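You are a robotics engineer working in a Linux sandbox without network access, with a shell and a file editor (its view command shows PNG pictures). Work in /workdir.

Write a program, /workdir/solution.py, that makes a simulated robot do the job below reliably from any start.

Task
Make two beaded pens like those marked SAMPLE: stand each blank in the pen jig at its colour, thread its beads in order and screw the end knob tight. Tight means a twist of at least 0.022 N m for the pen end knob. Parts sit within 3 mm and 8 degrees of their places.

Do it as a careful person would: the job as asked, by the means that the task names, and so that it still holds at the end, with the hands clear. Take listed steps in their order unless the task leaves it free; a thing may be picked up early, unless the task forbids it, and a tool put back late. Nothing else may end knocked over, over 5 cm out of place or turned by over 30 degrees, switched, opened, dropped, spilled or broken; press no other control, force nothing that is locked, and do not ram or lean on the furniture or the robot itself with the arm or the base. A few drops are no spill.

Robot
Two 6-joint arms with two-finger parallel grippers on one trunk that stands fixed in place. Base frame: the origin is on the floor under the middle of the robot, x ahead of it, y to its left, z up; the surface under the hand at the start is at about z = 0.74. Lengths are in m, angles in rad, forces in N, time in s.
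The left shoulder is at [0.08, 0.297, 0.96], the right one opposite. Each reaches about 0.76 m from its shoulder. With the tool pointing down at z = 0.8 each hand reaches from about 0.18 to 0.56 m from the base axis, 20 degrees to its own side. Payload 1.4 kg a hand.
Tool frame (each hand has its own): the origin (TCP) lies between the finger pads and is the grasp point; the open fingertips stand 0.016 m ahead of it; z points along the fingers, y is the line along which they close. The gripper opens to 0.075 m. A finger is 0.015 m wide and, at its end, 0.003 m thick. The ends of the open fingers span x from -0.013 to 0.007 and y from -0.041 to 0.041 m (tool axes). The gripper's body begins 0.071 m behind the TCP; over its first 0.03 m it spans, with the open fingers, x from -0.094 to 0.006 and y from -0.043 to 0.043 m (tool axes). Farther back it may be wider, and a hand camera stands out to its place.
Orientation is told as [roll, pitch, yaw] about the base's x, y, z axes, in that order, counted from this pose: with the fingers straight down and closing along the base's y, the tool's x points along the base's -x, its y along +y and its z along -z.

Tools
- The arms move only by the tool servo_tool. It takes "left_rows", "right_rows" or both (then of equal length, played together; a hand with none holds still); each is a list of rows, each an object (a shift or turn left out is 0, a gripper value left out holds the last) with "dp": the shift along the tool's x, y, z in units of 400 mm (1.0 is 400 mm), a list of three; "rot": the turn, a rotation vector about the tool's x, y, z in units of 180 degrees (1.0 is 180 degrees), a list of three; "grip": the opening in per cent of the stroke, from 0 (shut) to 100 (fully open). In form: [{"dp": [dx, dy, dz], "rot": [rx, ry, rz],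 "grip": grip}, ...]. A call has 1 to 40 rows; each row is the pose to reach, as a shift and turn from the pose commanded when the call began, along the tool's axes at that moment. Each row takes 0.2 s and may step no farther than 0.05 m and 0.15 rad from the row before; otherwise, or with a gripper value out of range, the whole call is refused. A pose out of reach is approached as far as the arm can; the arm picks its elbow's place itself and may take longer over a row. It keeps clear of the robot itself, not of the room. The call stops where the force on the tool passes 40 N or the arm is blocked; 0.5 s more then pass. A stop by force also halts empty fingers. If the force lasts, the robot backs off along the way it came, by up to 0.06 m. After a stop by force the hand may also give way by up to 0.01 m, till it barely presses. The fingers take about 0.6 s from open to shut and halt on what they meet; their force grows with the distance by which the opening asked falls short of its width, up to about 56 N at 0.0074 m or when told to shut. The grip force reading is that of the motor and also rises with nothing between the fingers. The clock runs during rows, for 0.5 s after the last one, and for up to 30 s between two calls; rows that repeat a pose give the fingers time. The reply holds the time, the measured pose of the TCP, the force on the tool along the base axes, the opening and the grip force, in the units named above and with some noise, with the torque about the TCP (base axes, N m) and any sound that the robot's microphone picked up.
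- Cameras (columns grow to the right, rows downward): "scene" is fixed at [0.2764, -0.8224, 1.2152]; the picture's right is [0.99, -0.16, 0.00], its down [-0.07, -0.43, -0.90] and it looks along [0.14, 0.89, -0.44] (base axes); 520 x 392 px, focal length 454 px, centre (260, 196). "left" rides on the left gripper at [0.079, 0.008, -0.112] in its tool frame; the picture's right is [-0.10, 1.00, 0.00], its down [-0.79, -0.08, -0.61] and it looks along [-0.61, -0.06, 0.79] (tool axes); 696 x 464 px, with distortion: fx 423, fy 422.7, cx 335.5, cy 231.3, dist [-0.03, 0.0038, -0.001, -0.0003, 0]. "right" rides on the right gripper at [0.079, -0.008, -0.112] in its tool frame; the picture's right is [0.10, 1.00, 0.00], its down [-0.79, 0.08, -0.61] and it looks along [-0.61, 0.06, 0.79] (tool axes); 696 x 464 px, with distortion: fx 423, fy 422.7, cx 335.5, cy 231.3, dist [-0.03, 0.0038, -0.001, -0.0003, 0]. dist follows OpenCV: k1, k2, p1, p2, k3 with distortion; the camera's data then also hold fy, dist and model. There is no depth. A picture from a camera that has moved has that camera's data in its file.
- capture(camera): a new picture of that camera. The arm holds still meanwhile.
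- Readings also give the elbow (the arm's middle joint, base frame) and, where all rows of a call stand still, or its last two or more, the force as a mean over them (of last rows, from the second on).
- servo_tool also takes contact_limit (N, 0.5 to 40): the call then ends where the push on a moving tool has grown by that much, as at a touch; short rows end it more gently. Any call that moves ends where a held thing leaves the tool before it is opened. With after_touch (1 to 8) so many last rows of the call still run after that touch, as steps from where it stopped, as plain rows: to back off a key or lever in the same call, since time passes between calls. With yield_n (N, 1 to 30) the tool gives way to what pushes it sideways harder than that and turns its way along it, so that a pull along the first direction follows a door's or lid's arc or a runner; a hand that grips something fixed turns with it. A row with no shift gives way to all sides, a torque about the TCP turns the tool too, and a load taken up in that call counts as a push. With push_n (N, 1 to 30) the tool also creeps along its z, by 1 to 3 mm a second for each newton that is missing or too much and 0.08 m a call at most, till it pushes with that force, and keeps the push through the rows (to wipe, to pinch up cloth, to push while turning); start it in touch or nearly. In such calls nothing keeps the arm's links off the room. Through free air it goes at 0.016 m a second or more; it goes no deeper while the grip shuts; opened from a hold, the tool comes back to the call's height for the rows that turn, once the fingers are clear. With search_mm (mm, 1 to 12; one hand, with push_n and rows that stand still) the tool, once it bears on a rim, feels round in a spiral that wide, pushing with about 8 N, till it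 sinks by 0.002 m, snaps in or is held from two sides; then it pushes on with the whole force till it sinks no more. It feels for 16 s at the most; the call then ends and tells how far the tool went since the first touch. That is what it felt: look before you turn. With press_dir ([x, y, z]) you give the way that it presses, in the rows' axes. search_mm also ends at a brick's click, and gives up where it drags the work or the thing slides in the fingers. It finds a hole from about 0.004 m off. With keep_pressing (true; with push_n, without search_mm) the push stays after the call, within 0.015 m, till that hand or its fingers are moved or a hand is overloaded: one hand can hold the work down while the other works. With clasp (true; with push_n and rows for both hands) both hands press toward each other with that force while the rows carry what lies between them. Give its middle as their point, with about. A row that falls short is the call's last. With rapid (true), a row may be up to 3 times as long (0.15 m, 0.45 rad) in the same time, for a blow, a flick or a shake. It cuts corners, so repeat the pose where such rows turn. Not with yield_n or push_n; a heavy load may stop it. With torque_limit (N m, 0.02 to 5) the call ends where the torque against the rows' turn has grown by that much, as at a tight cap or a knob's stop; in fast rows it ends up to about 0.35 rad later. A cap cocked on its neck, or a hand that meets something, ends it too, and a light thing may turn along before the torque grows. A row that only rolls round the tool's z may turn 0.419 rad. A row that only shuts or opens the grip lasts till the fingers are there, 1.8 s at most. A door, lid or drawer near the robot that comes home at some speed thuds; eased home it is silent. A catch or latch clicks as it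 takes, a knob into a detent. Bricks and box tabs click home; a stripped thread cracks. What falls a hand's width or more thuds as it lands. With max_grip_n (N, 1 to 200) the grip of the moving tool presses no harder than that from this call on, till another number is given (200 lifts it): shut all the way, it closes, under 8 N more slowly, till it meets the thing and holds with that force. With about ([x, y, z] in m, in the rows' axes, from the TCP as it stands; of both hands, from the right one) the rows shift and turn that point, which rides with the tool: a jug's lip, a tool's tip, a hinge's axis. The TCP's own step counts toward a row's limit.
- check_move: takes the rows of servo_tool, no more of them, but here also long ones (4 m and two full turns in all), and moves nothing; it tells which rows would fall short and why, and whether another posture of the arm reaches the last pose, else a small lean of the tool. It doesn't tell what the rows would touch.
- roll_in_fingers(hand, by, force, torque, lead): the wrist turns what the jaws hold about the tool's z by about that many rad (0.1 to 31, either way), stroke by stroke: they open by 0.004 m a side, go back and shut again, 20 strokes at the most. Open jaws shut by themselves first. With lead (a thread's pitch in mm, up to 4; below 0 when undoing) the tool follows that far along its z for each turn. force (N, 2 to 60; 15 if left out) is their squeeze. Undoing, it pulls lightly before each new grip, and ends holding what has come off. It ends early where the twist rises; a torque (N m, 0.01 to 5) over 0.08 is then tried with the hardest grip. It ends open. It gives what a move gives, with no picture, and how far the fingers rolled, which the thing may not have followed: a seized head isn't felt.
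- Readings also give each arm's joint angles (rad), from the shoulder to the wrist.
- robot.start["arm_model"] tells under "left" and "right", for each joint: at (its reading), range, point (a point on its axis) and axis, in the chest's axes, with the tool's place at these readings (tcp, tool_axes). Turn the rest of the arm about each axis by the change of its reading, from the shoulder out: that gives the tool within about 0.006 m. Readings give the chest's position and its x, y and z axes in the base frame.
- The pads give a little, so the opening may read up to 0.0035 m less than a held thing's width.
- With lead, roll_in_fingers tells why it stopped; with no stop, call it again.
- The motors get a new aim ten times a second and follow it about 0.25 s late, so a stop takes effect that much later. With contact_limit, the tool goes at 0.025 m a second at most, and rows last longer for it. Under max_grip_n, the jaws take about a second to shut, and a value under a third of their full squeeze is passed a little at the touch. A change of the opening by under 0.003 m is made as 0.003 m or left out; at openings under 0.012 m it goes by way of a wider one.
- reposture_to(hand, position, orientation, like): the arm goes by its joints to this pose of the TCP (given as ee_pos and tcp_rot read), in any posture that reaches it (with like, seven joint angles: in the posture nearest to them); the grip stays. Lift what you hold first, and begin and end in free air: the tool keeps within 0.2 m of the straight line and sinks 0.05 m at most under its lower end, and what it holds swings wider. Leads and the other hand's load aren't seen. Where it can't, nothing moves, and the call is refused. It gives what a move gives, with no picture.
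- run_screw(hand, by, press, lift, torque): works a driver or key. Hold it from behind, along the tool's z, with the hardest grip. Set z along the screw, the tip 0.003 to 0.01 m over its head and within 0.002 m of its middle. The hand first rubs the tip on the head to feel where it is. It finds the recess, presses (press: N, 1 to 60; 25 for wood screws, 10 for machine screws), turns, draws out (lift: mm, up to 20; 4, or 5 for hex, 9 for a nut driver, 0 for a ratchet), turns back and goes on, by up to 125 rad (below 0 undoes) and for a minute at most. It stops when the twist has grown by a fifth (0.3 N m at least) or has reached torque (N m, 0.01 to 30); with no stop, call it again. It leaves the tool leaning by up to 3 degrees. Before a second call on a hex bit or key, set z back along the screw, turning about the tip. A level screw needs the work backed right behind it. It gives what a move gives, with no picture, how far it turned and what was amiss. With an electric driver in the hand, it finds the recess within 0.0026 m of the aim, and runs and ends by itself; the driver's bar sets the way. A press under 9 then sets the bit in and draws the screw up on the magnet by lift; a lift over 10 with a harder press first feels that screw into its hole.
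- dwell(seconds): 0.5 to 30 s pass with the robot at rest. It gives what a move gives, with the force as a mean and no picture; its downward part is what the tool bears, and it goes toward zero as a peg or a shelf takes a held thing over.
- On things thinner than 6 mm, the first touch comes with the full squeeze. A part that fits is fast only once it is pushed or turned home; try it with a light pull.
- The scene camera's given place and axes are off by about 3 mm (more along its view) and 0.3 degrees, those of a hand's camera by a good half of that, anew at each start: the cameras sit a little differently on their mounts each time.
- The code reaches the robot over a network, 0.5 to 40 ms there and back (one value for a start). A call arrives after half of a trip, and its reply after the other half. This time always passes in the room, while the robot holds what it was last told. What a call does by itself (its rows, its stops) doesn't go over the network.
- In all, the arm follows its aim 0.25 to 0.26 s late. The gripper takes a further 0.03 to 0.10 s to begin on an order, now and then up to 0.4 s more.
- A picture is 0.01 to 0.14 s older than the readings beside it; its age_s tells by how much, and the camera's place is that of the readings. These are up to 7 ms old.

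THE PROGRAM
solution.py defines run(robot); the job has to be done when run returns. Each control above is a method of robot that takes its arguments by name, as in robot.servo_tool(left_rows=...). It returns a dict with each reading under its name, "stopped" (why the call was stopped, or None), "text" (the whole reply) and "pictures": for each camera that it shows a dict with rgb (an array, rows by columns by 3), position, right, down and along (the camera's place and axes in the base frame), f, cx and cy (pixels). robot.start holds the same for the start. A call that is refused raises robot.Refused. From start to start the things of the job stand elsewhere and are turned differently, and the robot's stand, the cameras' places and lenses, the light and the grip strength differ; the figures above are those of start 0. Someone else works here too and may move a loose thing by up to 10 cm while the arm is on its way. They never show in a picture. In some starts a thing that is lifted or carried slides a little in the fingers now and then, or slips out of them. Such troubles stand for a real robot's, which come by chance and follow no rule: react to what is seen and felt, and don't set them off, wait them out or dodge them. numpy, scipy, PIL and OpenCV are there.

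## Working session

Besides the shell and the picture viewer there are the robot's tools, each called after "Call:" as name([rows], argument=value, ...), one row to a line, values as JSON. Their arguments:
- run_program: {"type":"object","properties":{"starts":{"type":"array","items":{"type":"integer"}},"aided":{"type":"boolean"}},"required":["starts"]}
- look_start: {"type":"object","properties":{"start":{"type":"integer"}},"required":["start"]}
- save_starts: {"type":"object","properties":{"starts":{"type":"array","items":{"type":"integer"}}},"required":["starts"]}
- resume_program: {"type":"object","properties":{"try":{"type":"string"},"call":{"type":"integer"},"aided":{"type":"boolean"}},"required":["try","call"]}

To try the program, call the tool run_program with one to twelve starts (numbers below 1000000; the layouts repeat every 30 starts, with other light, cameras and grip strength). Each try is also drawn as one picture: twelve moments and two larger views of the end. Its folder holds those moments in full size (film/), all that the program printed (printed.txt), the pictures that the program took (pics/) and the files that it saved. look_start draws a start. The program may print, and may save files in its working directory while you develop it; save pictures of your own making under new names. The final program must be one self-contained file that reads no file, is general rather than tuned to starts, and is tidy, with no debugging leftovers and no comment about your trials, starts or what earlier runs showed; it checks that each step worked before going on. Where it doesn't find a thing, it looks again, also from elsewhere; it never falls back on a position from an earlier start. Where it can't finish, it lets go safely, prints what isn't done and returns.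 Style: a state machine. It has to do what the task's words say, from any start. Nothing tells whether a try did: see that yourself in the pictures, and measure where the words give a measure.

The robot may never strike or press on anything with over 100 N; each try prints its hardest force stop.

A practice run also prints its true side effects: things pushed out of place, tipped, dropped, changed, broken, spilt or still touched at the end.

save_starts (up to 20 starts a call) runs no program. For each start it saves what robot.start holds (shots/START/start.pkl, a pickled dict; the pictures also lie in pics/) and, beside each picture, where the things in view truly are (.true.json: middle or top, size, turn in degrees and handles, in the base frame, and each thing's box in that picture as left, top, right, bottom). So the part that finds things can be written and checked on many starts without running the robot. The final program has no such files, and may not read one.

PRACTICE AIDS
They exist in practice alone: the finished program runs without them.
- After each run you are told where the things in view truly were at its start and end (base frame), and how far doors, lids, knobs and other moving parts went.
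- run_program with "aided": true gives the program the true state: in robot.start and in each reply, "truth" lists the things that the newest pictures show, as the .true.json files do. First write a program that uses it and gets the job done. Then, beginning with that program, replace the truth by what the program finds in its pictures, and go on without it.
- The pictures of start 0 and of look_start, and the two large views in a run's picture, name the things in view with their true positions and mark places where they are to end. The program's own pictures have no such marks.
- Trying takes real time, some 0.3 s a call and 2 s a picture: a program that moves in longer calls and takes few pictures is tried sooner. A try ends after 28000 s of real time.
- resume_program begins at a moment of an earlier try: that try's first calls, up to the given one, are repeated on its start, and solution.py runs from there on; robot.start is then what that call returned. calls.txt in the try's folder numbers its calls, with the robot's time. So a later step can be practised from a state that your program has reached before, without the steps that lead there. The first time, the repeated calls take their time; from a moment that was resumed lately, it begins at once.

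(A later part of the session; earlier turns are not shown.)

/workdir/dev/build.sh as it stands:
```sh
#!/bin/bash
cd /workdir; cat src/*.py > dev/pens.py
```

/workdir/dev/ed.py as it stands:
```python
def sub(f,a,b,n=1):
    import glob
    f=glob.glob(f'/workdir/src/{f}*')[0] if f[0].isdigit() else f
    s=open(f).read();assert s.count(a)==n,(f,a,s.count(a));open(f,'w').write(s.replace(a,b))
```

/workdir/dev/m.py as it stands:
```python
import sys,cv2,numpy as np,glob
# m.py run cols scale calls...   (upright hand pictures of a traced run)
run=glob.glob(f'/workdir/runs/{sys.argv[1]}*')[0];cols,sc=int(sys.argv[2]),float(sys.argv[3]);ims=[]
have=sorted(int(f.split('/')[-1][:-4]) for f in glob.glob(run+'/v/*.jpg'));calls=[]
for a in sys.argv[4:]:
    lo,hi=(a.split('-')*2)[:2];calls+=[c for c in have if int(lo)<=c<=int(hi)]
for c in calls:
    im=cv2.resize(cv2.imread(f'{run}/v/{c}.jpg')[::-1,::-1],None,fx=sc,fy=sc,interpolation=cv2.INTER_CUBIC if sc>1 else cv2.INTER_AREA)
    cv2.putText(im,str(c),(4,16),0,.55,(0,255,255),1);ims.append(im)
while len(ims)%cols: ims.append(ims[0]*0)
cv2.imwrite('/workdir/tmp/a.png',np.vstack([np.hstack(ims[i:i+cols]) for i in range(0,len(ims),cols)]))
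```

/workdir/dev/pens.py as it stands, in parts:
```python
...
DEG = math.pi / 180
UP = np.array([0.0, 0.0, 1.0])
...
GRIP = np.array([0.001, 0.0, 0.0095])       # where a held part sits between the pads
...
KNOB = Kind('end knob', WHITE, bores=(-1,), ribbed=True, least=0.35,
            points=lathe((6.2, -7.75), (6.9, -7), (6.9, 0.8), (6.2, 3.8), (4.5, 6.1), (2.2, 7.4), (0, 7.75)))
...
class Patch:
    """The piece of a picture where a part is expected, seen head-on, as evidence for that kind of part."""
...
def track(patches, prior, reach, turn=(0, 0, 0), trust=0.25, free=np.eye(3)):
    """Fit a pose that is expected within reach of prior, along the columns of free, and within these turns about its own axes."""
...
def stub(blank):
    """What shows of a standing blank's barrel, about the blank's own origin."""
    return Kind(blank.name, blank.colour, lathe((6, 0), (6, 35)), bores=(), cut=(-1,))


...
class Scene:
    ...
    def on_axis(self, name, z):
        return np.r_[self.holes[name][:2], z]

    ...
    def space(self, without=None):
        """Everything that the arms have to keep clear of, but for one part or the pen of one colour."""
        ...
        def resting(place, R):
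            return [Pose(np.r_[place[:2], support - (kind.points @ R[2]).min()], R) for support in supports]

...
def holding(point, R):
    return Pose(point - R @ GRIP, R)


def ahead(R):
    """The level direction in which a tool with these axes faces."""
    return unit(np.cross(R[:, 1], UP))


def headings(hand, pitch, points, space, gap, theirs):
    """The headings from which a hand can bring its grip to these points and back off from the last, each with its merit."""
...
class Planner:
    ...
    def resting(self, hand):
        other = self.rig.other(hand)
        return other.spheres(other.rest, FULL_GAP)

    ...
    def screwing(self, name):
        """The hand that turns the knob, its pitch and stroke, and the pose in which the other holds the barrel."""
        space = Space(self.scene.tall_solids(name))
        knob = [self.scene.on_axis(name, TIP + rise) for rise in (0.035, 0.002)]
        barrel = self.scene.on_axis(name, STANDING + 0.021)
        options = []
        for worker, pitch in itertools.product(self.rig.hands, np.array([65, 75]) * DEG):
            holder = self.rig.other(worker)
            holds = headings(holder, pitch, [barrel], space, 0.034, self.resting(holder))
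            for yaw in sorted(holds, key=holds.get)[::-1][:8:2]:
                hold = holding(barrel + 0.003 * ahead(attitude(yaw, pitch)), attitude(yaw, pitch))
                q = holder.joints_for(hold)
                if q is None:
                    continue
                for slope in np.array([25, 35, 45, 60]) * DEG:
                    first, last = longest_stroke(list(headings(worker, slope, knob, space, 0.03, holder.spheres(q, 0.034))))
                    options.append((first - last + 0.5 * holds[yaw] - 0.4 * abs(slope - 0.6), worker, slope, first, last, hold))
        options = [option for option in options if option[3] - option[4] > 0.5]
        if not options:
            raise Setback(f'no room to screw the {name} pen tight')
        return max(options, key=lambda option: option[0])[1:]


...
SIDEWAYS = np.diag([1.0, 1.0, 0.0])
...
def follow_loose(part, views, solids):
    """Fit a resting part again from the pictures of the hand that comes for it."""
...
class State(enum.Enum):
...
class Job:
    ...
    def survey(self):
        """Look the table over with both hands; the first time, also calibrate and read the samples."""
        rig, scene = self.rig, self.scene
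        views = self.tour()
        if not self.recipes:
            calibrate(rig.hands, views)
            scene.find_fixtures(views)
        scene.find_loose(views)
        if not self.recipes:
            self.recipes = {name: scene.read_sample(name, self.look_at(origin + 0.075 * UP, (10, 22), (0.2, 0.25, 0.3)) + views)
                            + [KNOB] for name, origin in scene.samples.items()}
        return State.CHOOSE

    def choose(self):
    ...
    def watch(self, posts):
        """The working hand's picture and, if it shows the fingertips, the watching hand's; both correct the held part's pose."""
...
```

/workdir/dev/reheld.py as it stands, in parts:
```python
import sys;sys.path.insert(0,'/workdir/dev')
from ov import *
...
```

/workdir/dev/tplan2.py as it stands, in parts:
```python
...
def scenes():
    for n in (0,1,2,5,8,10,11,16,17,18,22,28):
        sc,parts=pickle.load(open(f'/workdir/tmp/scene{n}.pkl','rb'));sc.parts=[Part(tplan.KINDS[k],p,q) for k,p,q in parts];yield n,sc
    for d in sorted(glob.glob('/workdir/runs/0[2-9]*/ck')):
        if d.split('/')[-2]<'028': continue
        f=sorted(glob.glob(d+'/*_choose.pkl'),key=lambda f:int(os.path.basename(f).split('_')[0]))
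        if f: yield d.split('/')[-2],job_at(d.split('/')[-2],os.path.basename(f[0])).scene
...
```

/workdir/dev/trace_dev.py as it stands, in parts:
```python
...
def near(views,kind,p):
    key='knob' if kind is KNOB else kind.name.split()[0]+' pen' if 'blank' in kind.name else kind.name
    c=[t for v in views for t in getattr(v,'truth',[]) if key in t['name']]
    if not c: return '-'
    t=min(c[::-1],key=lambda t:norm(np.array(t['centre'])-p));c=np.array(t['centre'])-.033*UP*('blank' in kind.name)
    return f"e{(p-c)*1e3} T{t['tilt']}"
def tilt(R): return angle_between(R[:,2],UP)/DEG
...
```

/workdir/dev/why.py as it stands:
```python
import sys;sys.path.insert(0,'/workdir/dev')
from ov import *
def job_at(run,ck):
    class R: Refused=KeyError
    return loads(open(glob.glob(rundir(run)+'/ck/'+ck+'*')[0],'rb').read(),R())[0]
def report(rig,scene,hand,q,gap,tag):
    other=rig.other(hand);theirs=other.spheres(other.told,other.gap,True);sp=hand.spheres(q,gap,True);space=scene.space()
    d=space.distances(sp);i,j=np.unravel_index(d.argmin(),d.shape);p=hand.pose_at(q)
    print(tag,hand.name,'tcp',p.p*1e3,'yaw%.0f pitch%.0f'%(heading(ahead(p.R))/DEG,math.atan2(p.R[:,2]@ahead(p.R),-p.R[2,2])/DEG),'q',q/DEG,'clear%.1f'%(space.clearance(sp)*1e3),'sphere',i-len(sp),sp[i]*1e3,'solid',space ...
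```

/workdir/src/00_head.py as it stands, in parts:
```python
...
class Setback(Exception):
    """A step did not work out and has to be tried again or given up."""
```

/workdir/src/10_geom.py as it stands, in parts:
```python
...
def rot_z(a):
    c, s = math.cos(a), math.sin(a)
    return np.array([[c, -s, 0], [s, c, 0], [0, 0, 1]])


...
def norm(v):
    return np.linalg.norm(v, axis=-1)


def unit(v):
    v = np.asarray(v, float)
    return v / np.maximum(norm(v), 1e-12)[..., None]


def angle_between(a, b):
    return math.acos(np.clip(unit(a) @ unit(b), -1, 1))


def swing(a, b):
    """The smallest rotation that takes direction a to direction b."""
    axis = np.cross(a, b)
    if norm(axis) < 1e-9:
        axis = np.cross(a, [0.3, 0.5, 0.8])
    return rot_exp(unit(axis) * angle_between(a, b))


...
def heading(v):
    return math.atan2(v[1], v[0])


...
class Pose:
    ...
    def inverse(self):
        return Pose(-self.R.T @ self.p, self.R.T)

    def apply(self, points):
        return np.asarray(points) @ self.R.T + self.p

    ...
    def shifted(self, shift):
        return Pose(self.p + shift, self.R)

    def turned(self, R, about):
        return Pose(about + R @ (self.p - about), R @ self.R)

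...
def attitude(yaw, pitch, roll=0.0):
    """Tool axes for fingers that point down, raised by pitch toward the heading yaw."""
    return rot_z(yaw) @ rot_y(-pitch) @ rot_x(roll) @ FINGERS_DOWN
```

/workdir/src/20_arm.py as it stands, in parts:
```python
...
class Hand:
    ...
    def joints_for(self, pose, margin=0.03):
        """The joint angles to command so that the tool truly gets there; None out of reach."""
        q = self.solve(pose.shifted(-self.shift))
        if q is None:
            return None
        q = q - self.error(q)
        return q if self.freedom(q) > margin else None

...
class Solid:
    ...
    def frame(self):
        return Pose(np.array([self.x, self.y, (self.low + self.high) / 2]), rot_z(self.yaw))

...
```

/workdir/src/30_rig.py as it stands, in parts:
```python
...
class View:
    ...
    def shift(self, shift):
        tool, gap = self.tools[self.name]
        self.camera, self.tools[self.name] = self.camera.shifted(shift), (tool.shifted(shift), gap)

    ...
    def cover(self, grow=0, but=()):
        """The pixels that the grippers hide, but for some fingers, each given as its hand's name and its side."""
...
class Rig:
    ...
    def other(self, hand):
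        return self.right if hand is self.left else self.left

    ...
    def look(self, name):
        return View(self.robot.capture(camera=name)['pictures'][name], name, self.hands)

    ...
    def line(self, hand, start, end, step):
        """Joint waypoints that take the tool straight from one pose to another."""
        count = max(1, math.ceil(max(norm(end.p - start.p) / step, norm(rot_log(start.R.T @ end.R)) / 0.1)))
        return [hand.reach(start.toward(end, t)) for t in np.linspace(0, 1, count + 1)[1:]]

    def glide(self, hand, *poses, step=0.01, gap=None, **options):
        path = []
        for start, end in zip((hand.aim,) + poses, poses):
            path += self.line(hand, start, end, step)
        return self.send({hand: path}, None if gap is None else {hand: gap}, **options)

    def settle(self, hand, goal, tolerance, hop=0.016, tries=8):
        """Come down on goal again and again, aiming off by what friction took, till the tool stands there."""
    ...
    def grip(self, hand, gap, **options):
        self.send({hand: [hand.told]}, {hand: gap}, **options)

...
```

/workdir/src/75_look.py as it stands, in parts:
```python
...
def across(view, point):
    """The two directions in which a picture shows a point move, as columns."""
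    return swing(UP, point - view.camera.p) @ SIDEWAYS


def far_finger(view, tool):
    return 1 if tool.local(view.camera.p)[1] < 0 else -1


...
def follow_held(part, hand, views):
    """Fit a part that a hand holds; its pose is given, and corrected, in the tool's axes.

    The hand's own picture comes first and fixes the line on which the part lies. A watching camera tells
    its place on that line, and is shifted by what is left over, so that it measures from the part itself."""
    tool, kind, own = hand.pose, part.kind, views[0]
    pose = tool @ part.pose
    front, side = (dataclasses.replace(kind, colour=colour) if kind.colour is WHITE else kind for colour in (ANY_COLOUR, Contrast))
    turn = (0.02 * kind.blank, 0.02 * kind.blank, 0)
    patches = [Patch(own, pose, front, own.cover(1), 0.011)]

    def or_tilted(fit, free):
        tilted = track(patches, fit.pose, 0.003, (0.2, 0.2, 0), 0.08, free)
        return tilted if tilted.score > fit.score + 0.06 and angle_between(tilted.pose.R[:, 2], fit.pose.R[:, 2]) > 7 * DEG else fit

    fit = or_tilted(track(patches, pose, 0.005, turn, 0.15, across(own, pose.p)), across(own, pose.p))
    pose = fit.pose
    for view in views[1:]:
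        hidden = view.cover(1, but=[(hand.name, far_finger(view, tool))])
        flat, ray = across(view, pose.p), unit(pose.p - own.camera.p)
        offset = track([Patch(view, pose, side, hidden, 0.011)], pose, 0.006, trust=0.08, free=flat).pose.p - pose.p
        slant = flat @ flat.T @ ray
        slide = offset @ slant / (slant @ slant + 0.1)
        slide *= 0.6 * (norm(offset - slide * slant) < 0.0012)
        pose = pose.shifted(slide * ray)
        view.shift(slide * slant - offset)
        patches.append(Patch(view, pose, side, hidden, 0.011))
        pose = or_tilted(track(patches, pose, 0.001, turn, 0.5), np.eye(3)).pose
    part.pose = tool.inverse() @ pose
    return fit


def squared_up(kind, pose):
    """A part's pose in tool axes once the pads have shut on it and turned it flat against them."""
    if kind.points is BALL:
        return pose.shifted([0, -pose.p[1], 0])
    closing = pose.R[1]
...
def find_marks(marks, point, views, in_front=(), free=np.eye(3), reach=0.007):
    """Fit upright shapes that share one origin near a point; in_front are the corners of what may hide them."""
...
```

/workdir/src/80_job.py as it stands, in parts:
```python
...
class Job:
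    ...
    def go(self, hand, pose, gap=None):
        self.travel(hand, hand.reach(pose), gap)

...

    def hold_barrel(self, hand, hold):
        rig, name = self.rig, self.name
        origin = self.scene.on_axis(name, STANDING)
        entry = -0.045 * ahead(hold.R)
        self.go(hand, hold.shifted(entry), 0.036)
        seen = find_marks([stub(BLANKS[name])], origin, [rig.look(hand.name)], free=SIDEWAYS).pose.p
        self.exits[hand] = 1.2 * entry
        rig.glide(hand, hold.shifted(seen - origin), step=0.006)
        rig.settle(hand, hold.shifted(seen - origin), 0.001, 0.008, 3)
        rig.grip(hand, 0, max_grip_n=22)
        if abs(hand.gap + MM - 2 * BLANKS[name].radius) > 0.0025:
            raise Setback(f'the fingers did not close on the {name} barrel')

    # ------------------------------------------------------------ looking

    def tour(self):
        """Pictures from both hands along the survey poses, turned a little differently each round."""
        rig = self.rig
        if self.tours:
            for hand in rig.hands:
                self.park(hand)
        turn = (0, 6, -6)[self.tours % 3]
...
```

View /workdir/tmp/a.png

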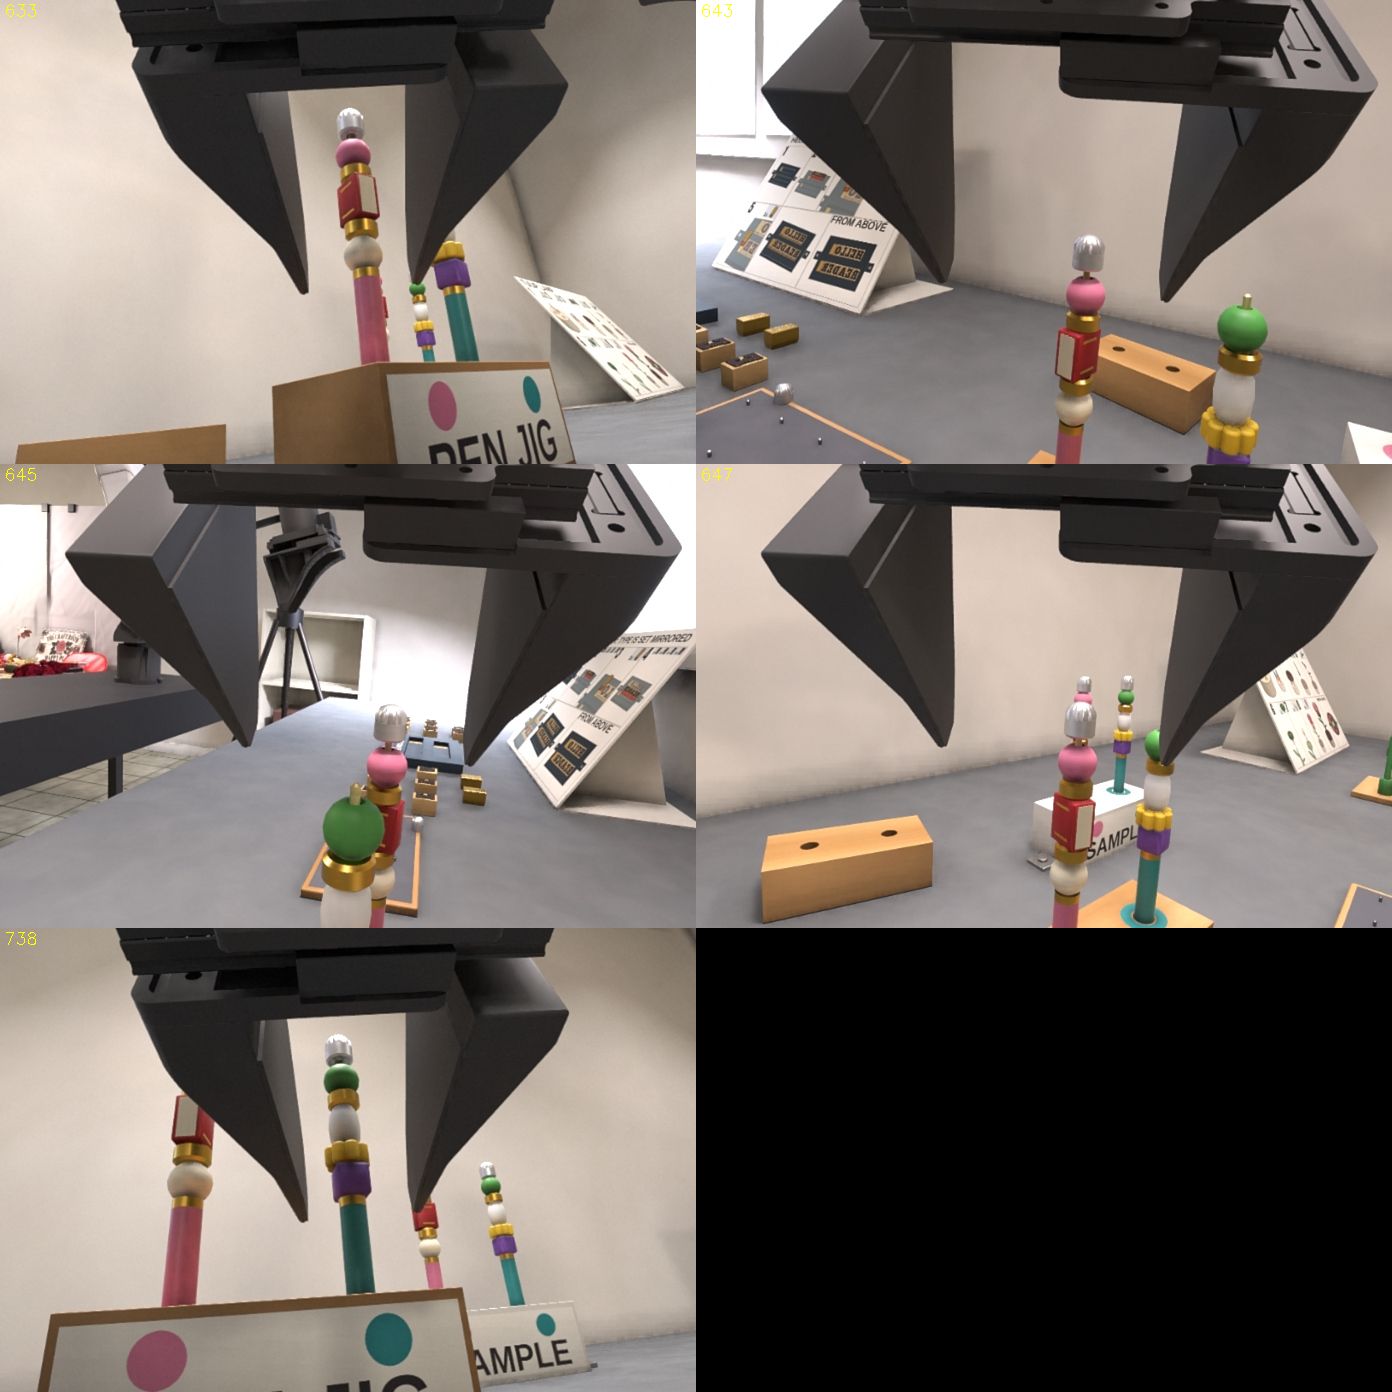

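```bash
cd /workdir && cat > /tmp/e.py <<'EOF'
import sys;sys.path.insert(0,'/workdir/dev')
from ed import sub
# --- hold_barrel
s=open('/workdir/src/80_job.py').read()
a=s.index('    def hold_barrel(');b=s.index('    # ------------------------------------------------------------ looking')
s=s[:a]+'''    def hold_barrel(self, hand, hold):
        """Grip the pen's barrel, feeling for the depth at which the fingers reach it but miss the beads."""
        rig, blank = self.rig, BLANKS[self.name]
        origin, forward = self.scene.on_axis(self.name, STANDING), ahead(hold.R)
        entry = 0.01 * UP - BACK_OFF * forward
        self.go(hand, hold.shifted(entry), 0.036)
        seen = find_marks([stub(blank)], origin, [rig.look(hand.name)], free=np.diag([0, 1, 0]) @ hold.R.T * hold.R[:, 1:2]).pose.p
        hold = hold.shifted(seen - origin)
        self.exits[hand] = entry
        rig.glide(hand, hold.shifted(0.008 * UP), step=0.006)
        for _ in range(4):
            rig.settle(hand, hold, 0.001, 0.008, 3)
            rig.grip(hand, 0, max_grip_n=22)
            surplus = hand.gap + MM - 2 * blank.radius
            if abs(surplus) < 0.0012:
                return
            rig.grip(hand, 0.036)
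            hold = hold.shifted(-math.copysign(0.003, surplus) * forward)
        raise Setback(f'the fingers did not close on the {self.name} barrel')

'''.replace("np.diag([0, 1, 0]) @ hold.R.T * hold.R[:, 1:2]","hold.R * [0, 1, 0]")+s[b:]
open('/workdir/src/80_job.py','w').write(s)
sub('70','''        barrel = self.scene.on_axis(name, STANDING + 0.021)
        options = []
        for worker, pitch in itertools.product(self.rig.hands, np.array([65, 75]) * DEG):
            holder = self.rig.other(worker)
            holds = headings(holder, pitch, [barrel], space, 0.034, self.resting(holder))
            for yaw in sorted(holds, key=holds.get)[::-1][:8:2]:
                hold = holding(barrel + 0.003 * ahead(attitude(yaw, pitch)), attitude(yaw, pitch))
                q = holder.joints_for(hold)
                if q is None:
                    continue
''','''        barrel = self.scene.on_axis(name, JIG_TOP + 0.0145)
        options = []
        for worker, pitch in itertools.product(self.rig.hands, np.array([62, 66, 70]) * DEG):
            holder = self.rig.other(worker)
            holds = headings(holder, pitch, [barrel], self.scene.space(name), 0.036, self.resting(holder))
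            for yaw in sorted(holds, key=holds.get)[::-1][:8:2]:
                hold = holding(barrel - 0.0035 * ahead(attitude(yaw, pitch)), attitude(yaw, pitch))
                q = holder.joints_for(hold)
                if q is None:
                    continue
''')
sub('70','''                    options.append((first - last + 0.5 * holds[yaw] - 0.4 * abs(slope - 0.6), worker, slope, first, last, hold))''',
'''                    merit = first - last + 0.5 * holds[yaw] + 5 * pitch - 0.4 * abs(slope - 0.6)
                    options.append((merit, worker, slope, first, last, hold))''')
# --- follow_held
s=open('/workdir/src/75_look.py').read()
a=s.index('    turn = (0.02 * kind.blank');b=s.index('    part.pose = tool.inverse() @ pose')
s=s[:a]+'''    patches = [Patch(own, pose, front, own.cover(1), 0.011)]

    def leaning(patches, pose, reach, trust, free):
        """A blank may lean as far as the last picture shows it."""
        spin = heading(patches[-1].frame.R[:, 2] @ pose.R) * kind.blank
        return track(patches, Pose(pose.p, pose.R @ rot_z(spin)), reach, (0.05 * kind.blank, 0, 0), trust, free)

    def or_tilted(fit, free):
        """A bead is taken as tilted only on strong evidence."""
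        tilted = fit if kind.blank else track(patches, fit.pose, 0.003, (0.2, 0.2, 0), 0.08, free)
        return tilted if tilted.score > fit.score + 0.15 and angle_between(tilted.pose.R[:, 2], fit.pose.R[:, 2]) > 12 * DEG else fit

    fit = or_tilted(leaning(patches, pose, 0.005, 0.15, across(own, pose.p)), across(own, pose.p))
    pose = fit.pose
    for view in views[1:]:
        hidden = view.cover(1, but=[(hand.name, far_finger(view, tool))])
        flat, ray = across(view, pose.p), unit(pose.p - own.camera.p)
        seen = leaning([Patch(view, pose, side, hidden, 0.011)], pose, 0.006, 0.08, flat).pose
        pose = pose.turned(swing(pose.R[:, 2], seen.R[:, 2]), tool.apply(GRIP))
        offset, slant = flat @ flat.T @ (seen.p - pose.p), flat @ flat.T @ ray
        slide = offset @ slant / (slant @ slant + 0.1)
        slide *= 0.6 * (norm(offset - slide * slant) < 0.0012)
        pose = pose.shifted(slide * ray)
        view.shift(slide * slant - offset)
        patches.append(Patch(view, pose, side, hidden, 0.011))
        pose = or_tilted(track(patches, pose, 0.001, trust=0.5), np.eye(3)).pose
'''+s[b:]
open('/workdir/src/75_look.py','w').write(s)
EOF
python /tmp/e.py; grep -n "def swing" -A8 src/10_geom.py; cat dev/reheld.py; grep -h "grip " runs/028_start*/log.txt | awk '{print $3}' | sort -n | uniq -c | awk '{printf "%s:%s ",$2,$1}'
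```

```text
39:def swing(a, b):
40-    """The smallest rotation that takes direction a to direction b."""
41-    axis = np.cross(a, b)
42-    if norm(axis) < 1e-9:
43-        axis = np.cross(a, [0.3, 0.5, 0.8])
44-    return rot_exp(unit(axis) * angle_between(a, b))
45-
46-
47-def wrap(a):
import sys;sys.path.insert(0,'/workdir/dev')
from ov import *
# re-run register + follow_held on recorded events, chaining the poses; args: [v] [kinds=a,b] run:a-b ...
ims=[];kinds=None;verbose=False;allr=[]
def flush(ep):
    if len(ep)>2:
        L=np.array([e[2] for e in ep]);T=np.array([e[3] for e in ep]);m=np.median(L[1:],0)
        print(run,ep[0][0],ep[0][1],'n',len(ep),'first',L[0]-m,'max dev %.1f'%norm(L[2:]-m).max(),'tilt err %.0f'%abs(T).max(),'shift max %.1f'%max(e[4] for e in ep),'regfail',sum(not e[5] for e in ep))
    ep.clear()
for spec in sys.argv[1:]:
  if spec=='v': verbose=True;continue
  if spec.startswith('kinds='): kinds=spec[6:].split(',');continue
  run,rng=spec.split(':');lo,hi=map(int,(rng.split('-')*2)[:2]);last=None;raw={};ep=[]
  for c,st,name,b,r in events(rundir(run)):
    if name=='register': raw[c]=b
    if name=='follow_held' and lo<=c<=hi:
        (part,hand,vs),k=loads(b);ok=True;sh=0
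        if kinds and not any(k in part.kind.name for k in kinds): continue
        if st=='pick': flush(ep)
        elif last is not None: part.pose=last
        if len(vs)>1:
            vs[1]=loads(raw[c])[0][0];ok=register(vs[1],hand,(hand.pose@part.pose).apply(part.kind.points));p0=vs[1].camera.p
        f=follow_held(part,hand,vs);last=part.pose;w=hand.pose@part.pose
        if len(vs)>1: sh=norm(vs[1].camera.p-p0)*1e3
        nr=near(vs,part.kind,w.p);T=float(nr.split('T')[-1]) if 'T' in nr else 0;tl=tilt(w.R)
        ep.append((c,part.kind.name,part.pose.p*1e3,min(tl,180-tl)-min(T,180-T),sh,ok))
        if verbose: print(c,part.kind.name,len(vs),'q%.2f'%f.quality,'loc',part.pose.p*1e3,'tilt%.1f'%tl,'sh%.1f'%sh,ok,nr)
        if len(vs)>1: ims+=[tile(v,w.p,fingers(v,hand.name)*(v is vs[1])+[(w.apply(part.kind.points),(0,255,0))],.05 if part.kind.blank else .022,n=220) for v in vs[1:]]
  flush(ep)
keep=np.unique(np.linspace(0,len(ims)-1,min(len(ims),32)).astype(int))
save([ims[i] for i in keep],8)
10.8:1 11.1:3 11.2:4 11.6:2 13.2:2 13.9:1 14.0:2 14.1:1 14.6:7 14.7:2 14.8:1 15.0:2 15.9:1 16.7:4 17.0:3 17.8:1 18.1:1 20.0:1 20.1:1 20.2:1 
```

```bash
cd /workdir && cat > /tmp/e.py <<'EOF'
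import sys;sys.path.insert(0,'/workdir/dev')
from ed import sub
sub('75','''    """Fit a resting part again from the pictures of the hand that comes for it."""''','''    """Fit a resting part again from the pictures of the hand that comes for it; the nearest has the last word."""''')
sub('75','''    if fit.quality < kind.least:
        raise Setback(f'the {kind.name} is no longer where it was')
    return fit.pose
''','''    near = track(patches[:1], fit.pose, 0.006, trust=0.15, free=patches[0].frame.R @ SIDEWAYS)
    if max(fit.quality, near.quality) < kind.least:
        raise Setback(f'the {kind.name} is no longer where it was')
    return near.pose
''')
sub('75','''        patches += [Patch(view, prior, kind, hidden, 0.011) for kind in marks]''','''        patches += [Patch(view, prior, kind, hidden, max(reach, 0.007) + 0.004) for kind in marks]''')
sub('80','''        rig.settle(hand, part.pose @ hold, 0.0008, 0.012, 4)
        views.append(rig.look(hand.name))
        part.pose = follow_loose(part, views, solids)
''','''        for _ in range(3):
            rig.settle(hand, part.pose @ hold, 0.0008, 0.012, 4)
            views.append(rig.look(hand.name))
            aimed, part.pose = part.pose, follow_loose(part, views, solids)
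            if norm(part.pose.p - aimed.p) < 0.002:
                break
''')
sub('80','''            if norm((self.foot - hole)[:2]) < 0.002:
                break
''','''            if norm((self.foot - hole)[:2]) < 0.002 and angle_between(hand.pose.R @ self.held.axis, UP) < 2.5 * DEG:
                break
''')
sub('80','''            tip = find_marks(marks, tip, self.watch(posts), [self.outline]).pose.p
            for _ in range(3):''','''            views = self.watch(posts)
            fit = find_marks(marks, tip, views, [self.outline])
            if fit.quality < 1.0:
                fit = max(fit, find_marks(marks, tip, views, [self.outline], reach=0.014), key=lambda fit: fit.quality)
            tip = fit.pose.p
            for _ in range(3):''')
# choose / hemmed in
sub('80','''        self.tours = 0
''','''        self.tours = 0
        self.errands = None     # parts that have to be moved away from the jig before the pens stand there
        self.retried = False    # the held part has had its second go at the jig
''')
EOF
python /tmp/e.py; sh dev/build.sh; python dev/reheld.py 028_start3:0-2000 028_start9:0-2000 028_start7:0-2000 | cut -c1-130; python dev/tplan2.py 028_start4 028_start7 0 1 2 5 8 10 11 2>&1 | cut -c1-220
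```

```text
028_start3 68 pink blank n 3 first [-3.   0.2  2. ] max dev 0.6 tilt err 1 shift max 2.6 regfail 0
028_start9 158 pink blank n 3 first [-0.5  0.3  2.8] max dev 0.5 tilt err 1 shift max 1.6 regfail 0
028_start9 217 cream ball n 5 first [ 0.1  0.2 -0.3] max dev 0.2 tilt err 1 shift max 0.6 regfail 0
028_start9 260 gold spacer n 6 first [ 0.   0.1 -0.2] max dev 0.1 tilt err 1 shift max 5.8 regfail 0
028_start9 313 red book n 4 first [-0.5 -0.1  0.9] max dev 0.1 tilt err 1 shift max 0.9 regfail 0
028_start9 349 gold spacer n 4 first [0.1 0.1 0. ] max dev 0.1 tilt err 1 shift max 6.1 regfail 0
028_start9 385 pink ball n 5 first [-0.3  0.2  0.7] max dev 0.2 tilt err 0 shift max 0.5 regfail 0
028_start9 431 purple cube n 4 first [-1.2  0.1  3.2] max dev 0.5 tilt err 13 shift max 2.0 regfail 0
028_start9 465 yellow daisy n 5 first [-0.8 -0.1  0.9] max dev 0.2 tilt err 1 shift max 0.9 regfail 0
028_start9 501 white barrel n 4 first [-0.4 -0.2  0.5] max dev 0.1 tilt err 0 shift max 0.4 regfail 0
028_start9 536 gold spacer n 4 first [-0.8  0.1  1.6] max dev 0.4 tilt err 1 shift max 1.4 regfail 0
028_start9 570 green ball n 4 first [-0.5 -0.2  1. ] max dev 0.3 tilt err 1 shift max 0.6 regfail 0
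028_start9 608 end knob n 4 first [0.3 0.2 0.1] max dev 0.1 tilt err 1 shift max 0.2 regfail 0
028_start9 708 end knob n 4 first [-0.4  0.4  0.7] max dev 0.2 tilt err 1 shift max 0.5 regfail 0
028_start7 159 teal blank n 3 first [-0.1  0.1  0.3] max dev 0.1 tilt err 2 shift max 12.5 regfail 0
028_start7 189 cream ball n 6 first [-0.8  0.3  1.2] max dev 0.1 tilt err 1 shift max 1.0 regfail 0
028_start7 243 gold spacer n 5 first [-0.5  0.2  1. ] max dev 0.2 tilt err 0 shift max 1.1 regfail 0
028_start7 294 red book n 6 first [0.1 0.  0.2] max dev 0.2 tilt err 1 shift max 4.8 regfail 0
028_start7 344 gold spacer n 7 first [-0.9  0.2  1.6] max dev 0.4 tilt err 0 shift max 1.1 regfail 0
028_start7 399 pink ball n 5 first [-0.5 -0.1  1. ] max dev 0.1 tilt err 0 shift max 0.6 regfail 0
028_start7 444 purple cube n 9 first [-1.6 -0.2  4.3] max dev 1.2 tilt err 15 shift max 2.3 regfail 0
028_start7 505 yellow daisy n 4 first [-0.5  0.1  0.8] max dev 0.1 tilt err 0 shift max 1.2 regfail 0
028_start7 560 white barrel n 4 first [-0.4 -0.   0.5] max dev 0.1 tilt err 0 shift max 0.4 regfail 0
028_start7 598 gold spacer n 5 first [-1.8  0.3  3.2] max dev 0.6 tilt err 0 shift max 2.3 regfail 0
0 t7 l10/55 g26 z24>-35/55 | l-10/55 g26 z24>-41/55
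1 t8 r30/55 g26 z24>29/55 | l-20/55 g26 z24>-44/55
2 t6 r30/55 g26 z24>29/55 | l-20/55 g26 z24>-44/55
5 t6 r30/60 g26 z24>29/60 | l-20/55 g26 z24>-44/55
8 t7 l-20/55 g26 z24>-39/55 | l-20/60 g26 z24>-44/60
10 t6 r30/60 g26 z24>34/60 | l-20/55 g26 z24>-41/55
11 t8 l-30/60 g26 z24>-35/60 | l-20/55 g26 z24>-41/55
028_start4 t7 r30/55 g26 z24>34/55 | l-20/55 g26 z24>-41/55
028_start7 t22 r30/55 g26 z24>34/55 | l-20/55 g26 z24>-41/55 | HEM green ball [565.76 -21.61 747.  ] r0/30 g14 z1>27/30
```

```bash
cd /workdir && rm -f tmp/a.png; python dev/reheld.py v kinds=purple 028_start9:0-2000 028_start7:0-2000 | cut -c1-130; python dev/m.py 028_start9 2 1.0 431-437; cp tmp/a.png tmp/b.png;  python dev/reheld.py kinds=purple 028_start9:0-2000 028_start7:0-2000 >/dev/null
```

```text
431 purple cube 1 q2.10 loc [ 2.2  0.1 11.5] tilt0.7 sh0.0 True e[1.3 1.4 0.2] T1
437 purple cube 2 q2.02 loc [ 3.3 -0.   9.6] tilt7.3 sh2.0 True e[2.5 0.8 0.2] T7
441 purple cube 2 q2.35 loc [ 3.4 -0.1  8.3] tilt19.8 sh1.3 True e[0.9 1.2 1. ] T7
444 purple cube 2 q2.32 loc [ 3.7 -0.   8. ] tilt19.9 sh0.8 True e[0.8 0.2 0.7] T7
028_start9 431 purple cube n 4 first [-1.2  0.1  3.2] max dev 0.5 tilt err 13 shift max 2.0 regfail 0
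444 purple cube 1 q1.92 loc [ 3.  -0.1 11.5] tilt0.8 sh0.0 True e[ 4.3 -1.7 -1.2] T1
449 purple cube 2 q1.99 loc [4.  0.1 9.4] tilt0.5 sh2.3 True e[ 4.9 -1.  -0.4] T1
455 purple cube 2 q1.83 loc [4.4 0.1 8.4] tilt0.1 sh1.1 True e[ 2.9 -0.9  1.2] T1
460 purple cube 2 q2.26 loc [4.4 0.  7.6] tilt24.1 sh1.0 True e[ 2.  -1.4  0.3] T10
470 purple cube 2 q2.34 loc [4.6 0.2 7.3] tilt23.8 sh1.0 True e[ 1.7 -0.8  1.2] T9
473 purple cube 2 q2.20 loc [4.7 0.1 7.2] tilt25.7 sh1.1 True e[ 1.5 -0.4  0.7] T11
477 purple cube 2 q2.23 loc [4.8 0.3 7.1] tilt23.9 sh0.9 True e[ 1.4 -0.3  0.9] T9
481 purple cube 2 q2.22 loc [4.8 0.1 7.1] tilt23.8 sh0.8 True e[ 1.4 -0.9  0.5] T9
484 purple cube 2 q2.22 loc [4.8 0.2 7. ] tilt23.9 sh1.3 True e[ 1.3 -1.   0.5] T9
028_start7 444 purple cube n 9 first [-1.6 -0.2  4.3] max dev 1.2 tilt err 15 shift max 2.3 regfail 0
```

View /workdir/tmp/a.png

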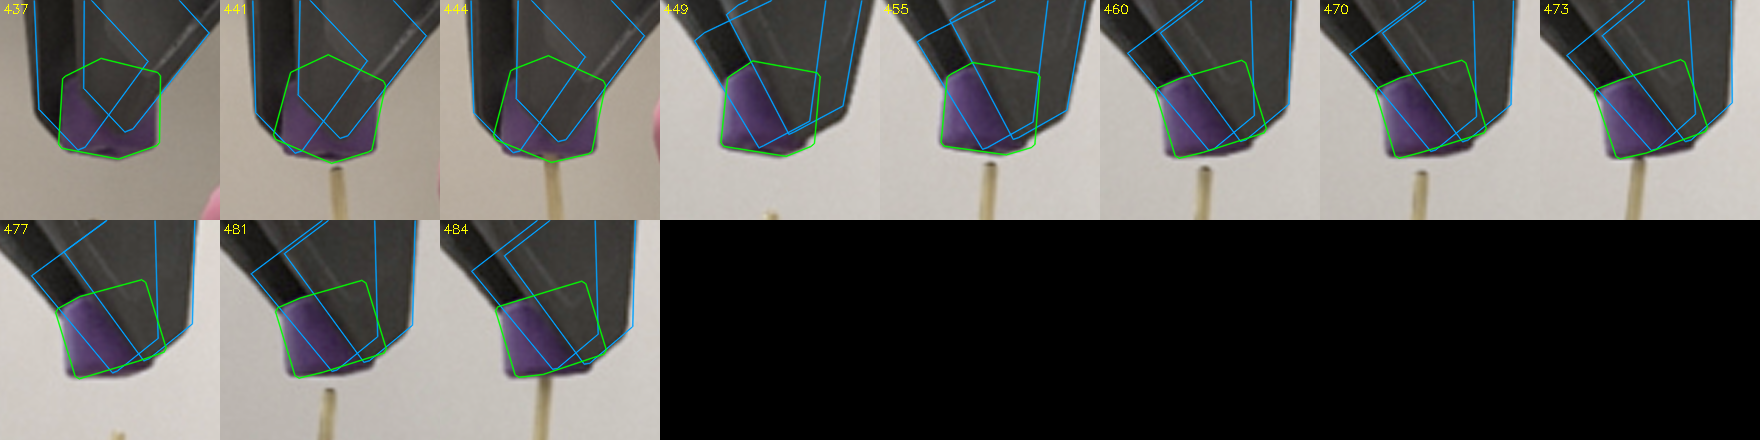

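View /workdir/tmp/b.png

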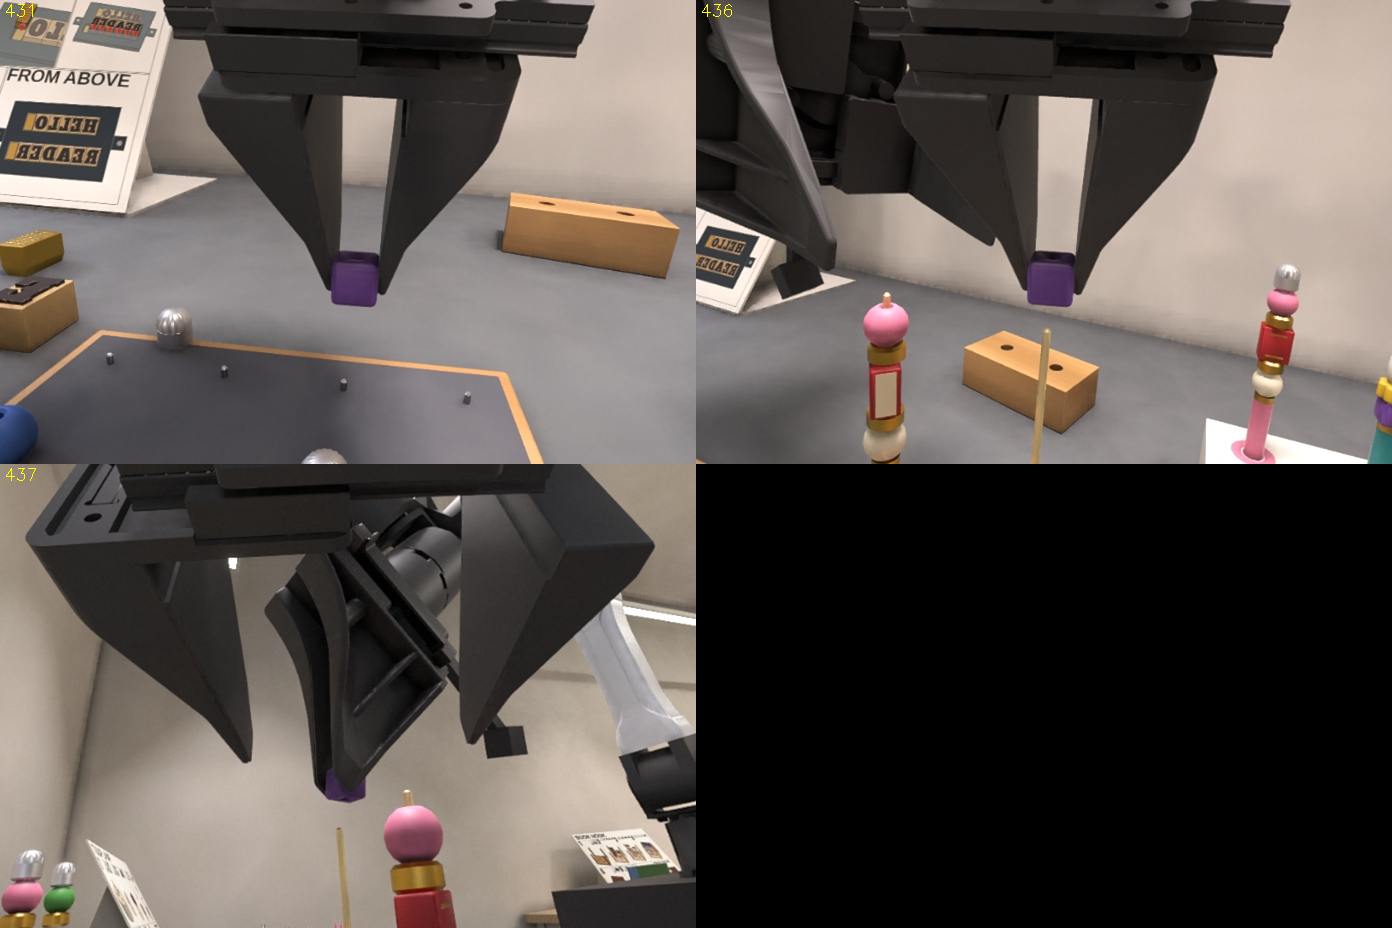

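```bash
cd /workdir && cat > /tmp/e.py <<'EOF'
import sys;sys.path.insert(0,'/workdir/dev')
from ed import sub
s=open('/workdir/src/75_look.py').read()
a=s.index("    patches = [Patch(own, pose, front");b=s.index('    part.pose = tool.inverse() @ pose')
s=s[:a]+'''
    def refit(patch, pose, reach, trust):
        """Fit what one picture shows: a shift across its sight line and, of a blank, the lean about that line."""
        spin = heading(patch.frame.R[:, 2] @ pose.R) * kind.blank
        return track([patch], Pose(pose.p, pose.R @ rot_z(spin)), reach, (0.05 * kind.blank, 0, 0), trust, patch.frame.R @ SIDEWAYS)

    patches = [Patch(own, pose, front, own.cover(1), 0.011)]
    fit = refit(patches[0], pose, 0.005, 0.15)
    pose = fit.pose
    for view in views[1:]:
        hidden = view.cover(1, but=[(hand.name, far_finger(view, tool))])
        flat, ray = across(view, pose.p), unit(pose.p - own.camera.p)
        seen = refit(Patch(view, pose, side, hidden, 0.011), pose, 0.006, 0.08).pose
        pose = pose.turned(swing(pose.R[:, 2], seen.R[:, 2]), tool.apply(GRIP))
        offset, slant = flat @ flat.T @ (seen.p - pose.p), flat @ flat.T @ ray
        slide = offset @ slant / (slant @ slant + 0.1)
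        slide *= 0.6 * (norm(offset - slide * slant) < 0.0012)
        pose = pose.shifted(slide * ray)
        view.shift(slide * slant - offset)
        patches.append(Patch(view, pose, side, hidden, 0.011))
        pose = track(patches, pose, 0.001, trust=0.5).pose
'''+s[b:]
open('/workdir/src/75_look.py','w').write(s)

sub('80','''        self.errands = None     # parts that have to be moved away from the jig before the pens stand there
''','''        self.errands = []       # the pens, and where the parts lie, that have to be fetched from beside the empty jig
''')
sub('80','''                            + [KNOB] for name, origin in scene.samples.items()}
        return State.CHOOSE
''','''                            + [KNOB] for name, origin in scene.samples.items()}
        return State.CHOOSE
''')
EOF
python /tmp/e.py; sh dev/build.sh; cat > /tmp/t2.py <<'EOF'
import sys;sys.path.insert(0,'/workdir/dev')
from tplan2 import *
for n,sc in scenes():
    if n in('028_start4','028_start7'):
        print(n,{k:v*1e3 for k,v in sc.holes.items()},[ (s.x,s.y,s.length,s.width,s.yaw) for s in sc.fixtures[2:4]])
        for p in sc.parts: print('  ',p.kind.name,p.pose.p*1e3,'q%.2f'%p.quality,'tilt%.0f'%tilt(p.pose.R))
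EOF
python /tmp/t2.py; ls runs/028_start4/film; python dev/m.py 028_start4 4 0.5 1-45
```

```text
028_start4 {'pink': array([497.39,  -5.67, 790.  ]), 'teal': array([497.5 , -75.81, 790.  ])} [(np.float64(0.4974435403657056), np.float64(-0.040743706207550516), 0.13, 0.06, 1.5724223833814044), (np.float64(0.4974435403657056), np.float64(-0.040743706207550516), 0.17, 0.02, 1.5724223833814044)]
   pink blank [670.24  15.2  792.72] q1.15 tilt0
   teal blank [670.58  76.22 792.86] q1.05 tilt0
   blue ball [380.25 262.01 756.28] q1.97 tilt0
   pink ball [376.06 -11.52 747.57] q1.96 tilt0
   yellow daisy [ 588.59 -351.27  741.94] q1.92 tilt0
   cream ball [ 478.11 -352.05  747.15] q1.92 tilt0
   purple cube [512.36  99.09 744.88] q1.91 tilt0
   gold spacer [631.87 -62.98 741.39] q1.84 tilt0
   white barrel [ 490.37 -164.27  749.17] q1.74 tilt0
   gold spacer [ 353.75 -164.71  751.72] q1.69 tilt0
   red book [546.23 190.57 748.89] q1.56 tilt0
   orange cube [ 369.47 -208.34  756.28] q1.51 tilt0
   gold spacer [ 386.11 -250.97  752.68] q1.47 tilt0
   end knob [401.16 172.22 756.94] q1.47 tilt0
   end knob [426.19 273.14 756.79] q1.31 tilt0
   green ball [545.22 -14.03 749.19] q0.94 tilt0
   yellow daisy [580.31 397.15 744.12] q0.78 tilt0
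   yellow daisy [580.6  456.83 744.07] q0.74 tilt0
028_start7 {'pink': array([498.14,  -6.05, 790.  ]), 'teal': array([499.25, -76.22, 790.  ])} [(np.float64(0.49869141306766196), np.float64(-0.04113523494556479), 0.13, 0.06, 1.5865816405864814), (np.float64(0.49869141306766196), np.float64(-0.04113523494556479), 0.17, 0.02, 1.5865816405864814)]
   pink blank [670.16   8.16 793.75] q1.30 tilt0
   teal blank [687.    65.83 793.45] q1.20 tilt0
   blue ball [470.15 257.31 756.18] q2.26 tilt0
   green ball [565.76 -21.61 747.  ] q2.24 tilt0
   pink ball [425.26  41.91 748.53] q2.22 tilt0
   cream ball [ 457.79 -248.16  756.82] q2.09 tilt0
   purple cube [486.22 154.73 755.82] q2.06 tilt0
   gold spacer [ 396.46 -222.85  753.04] q2.03 tilt0
   yellow daisy [ 439.85 -370.15  745.26] q1.98 tilt0
   orange cube [ 413.93 -266.22  755.72] q1.96 tilt0
   gold spacer [ 536.67 -207.23  743.82] q1.93 tilt0
   gold spacer [ 463.95 -306.64  752.18] q1.74 tilt0
   white barrel [439.81 -52.1  751.05] q1.69 tilt0
   red book [513.13 189.1  758.64] q1.66 tilt0
   end knob [440.74 170.13 757.06] q1.35 tilt0
   red book [516.98 182.04 749.69] q0.94 tilt0
   end knob [527.4  229.4  755.77] q1.12 tilt0
   yellow daisy [582.2  394.87 744.59] q0.84 tilt0
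   yellow daisy [581.86 455.42 744.76] q0.82 tilt0
   yellow daisy [599.64 395.79 749.18] q0.76 tilt90
   yellow daisy [599.46 456.22 747.24] q0.74 tilt0
   end knob [723.73 492.26 748.09] q0.60 tilt90
00_0s.png
01_23s.png
02_90s.png
03_114s.png
04_147s.png
05_185s.png
06_277s.png
07_346s.png
08_439s.png
09_553s.png
10_780s.png
11_886s.png
```

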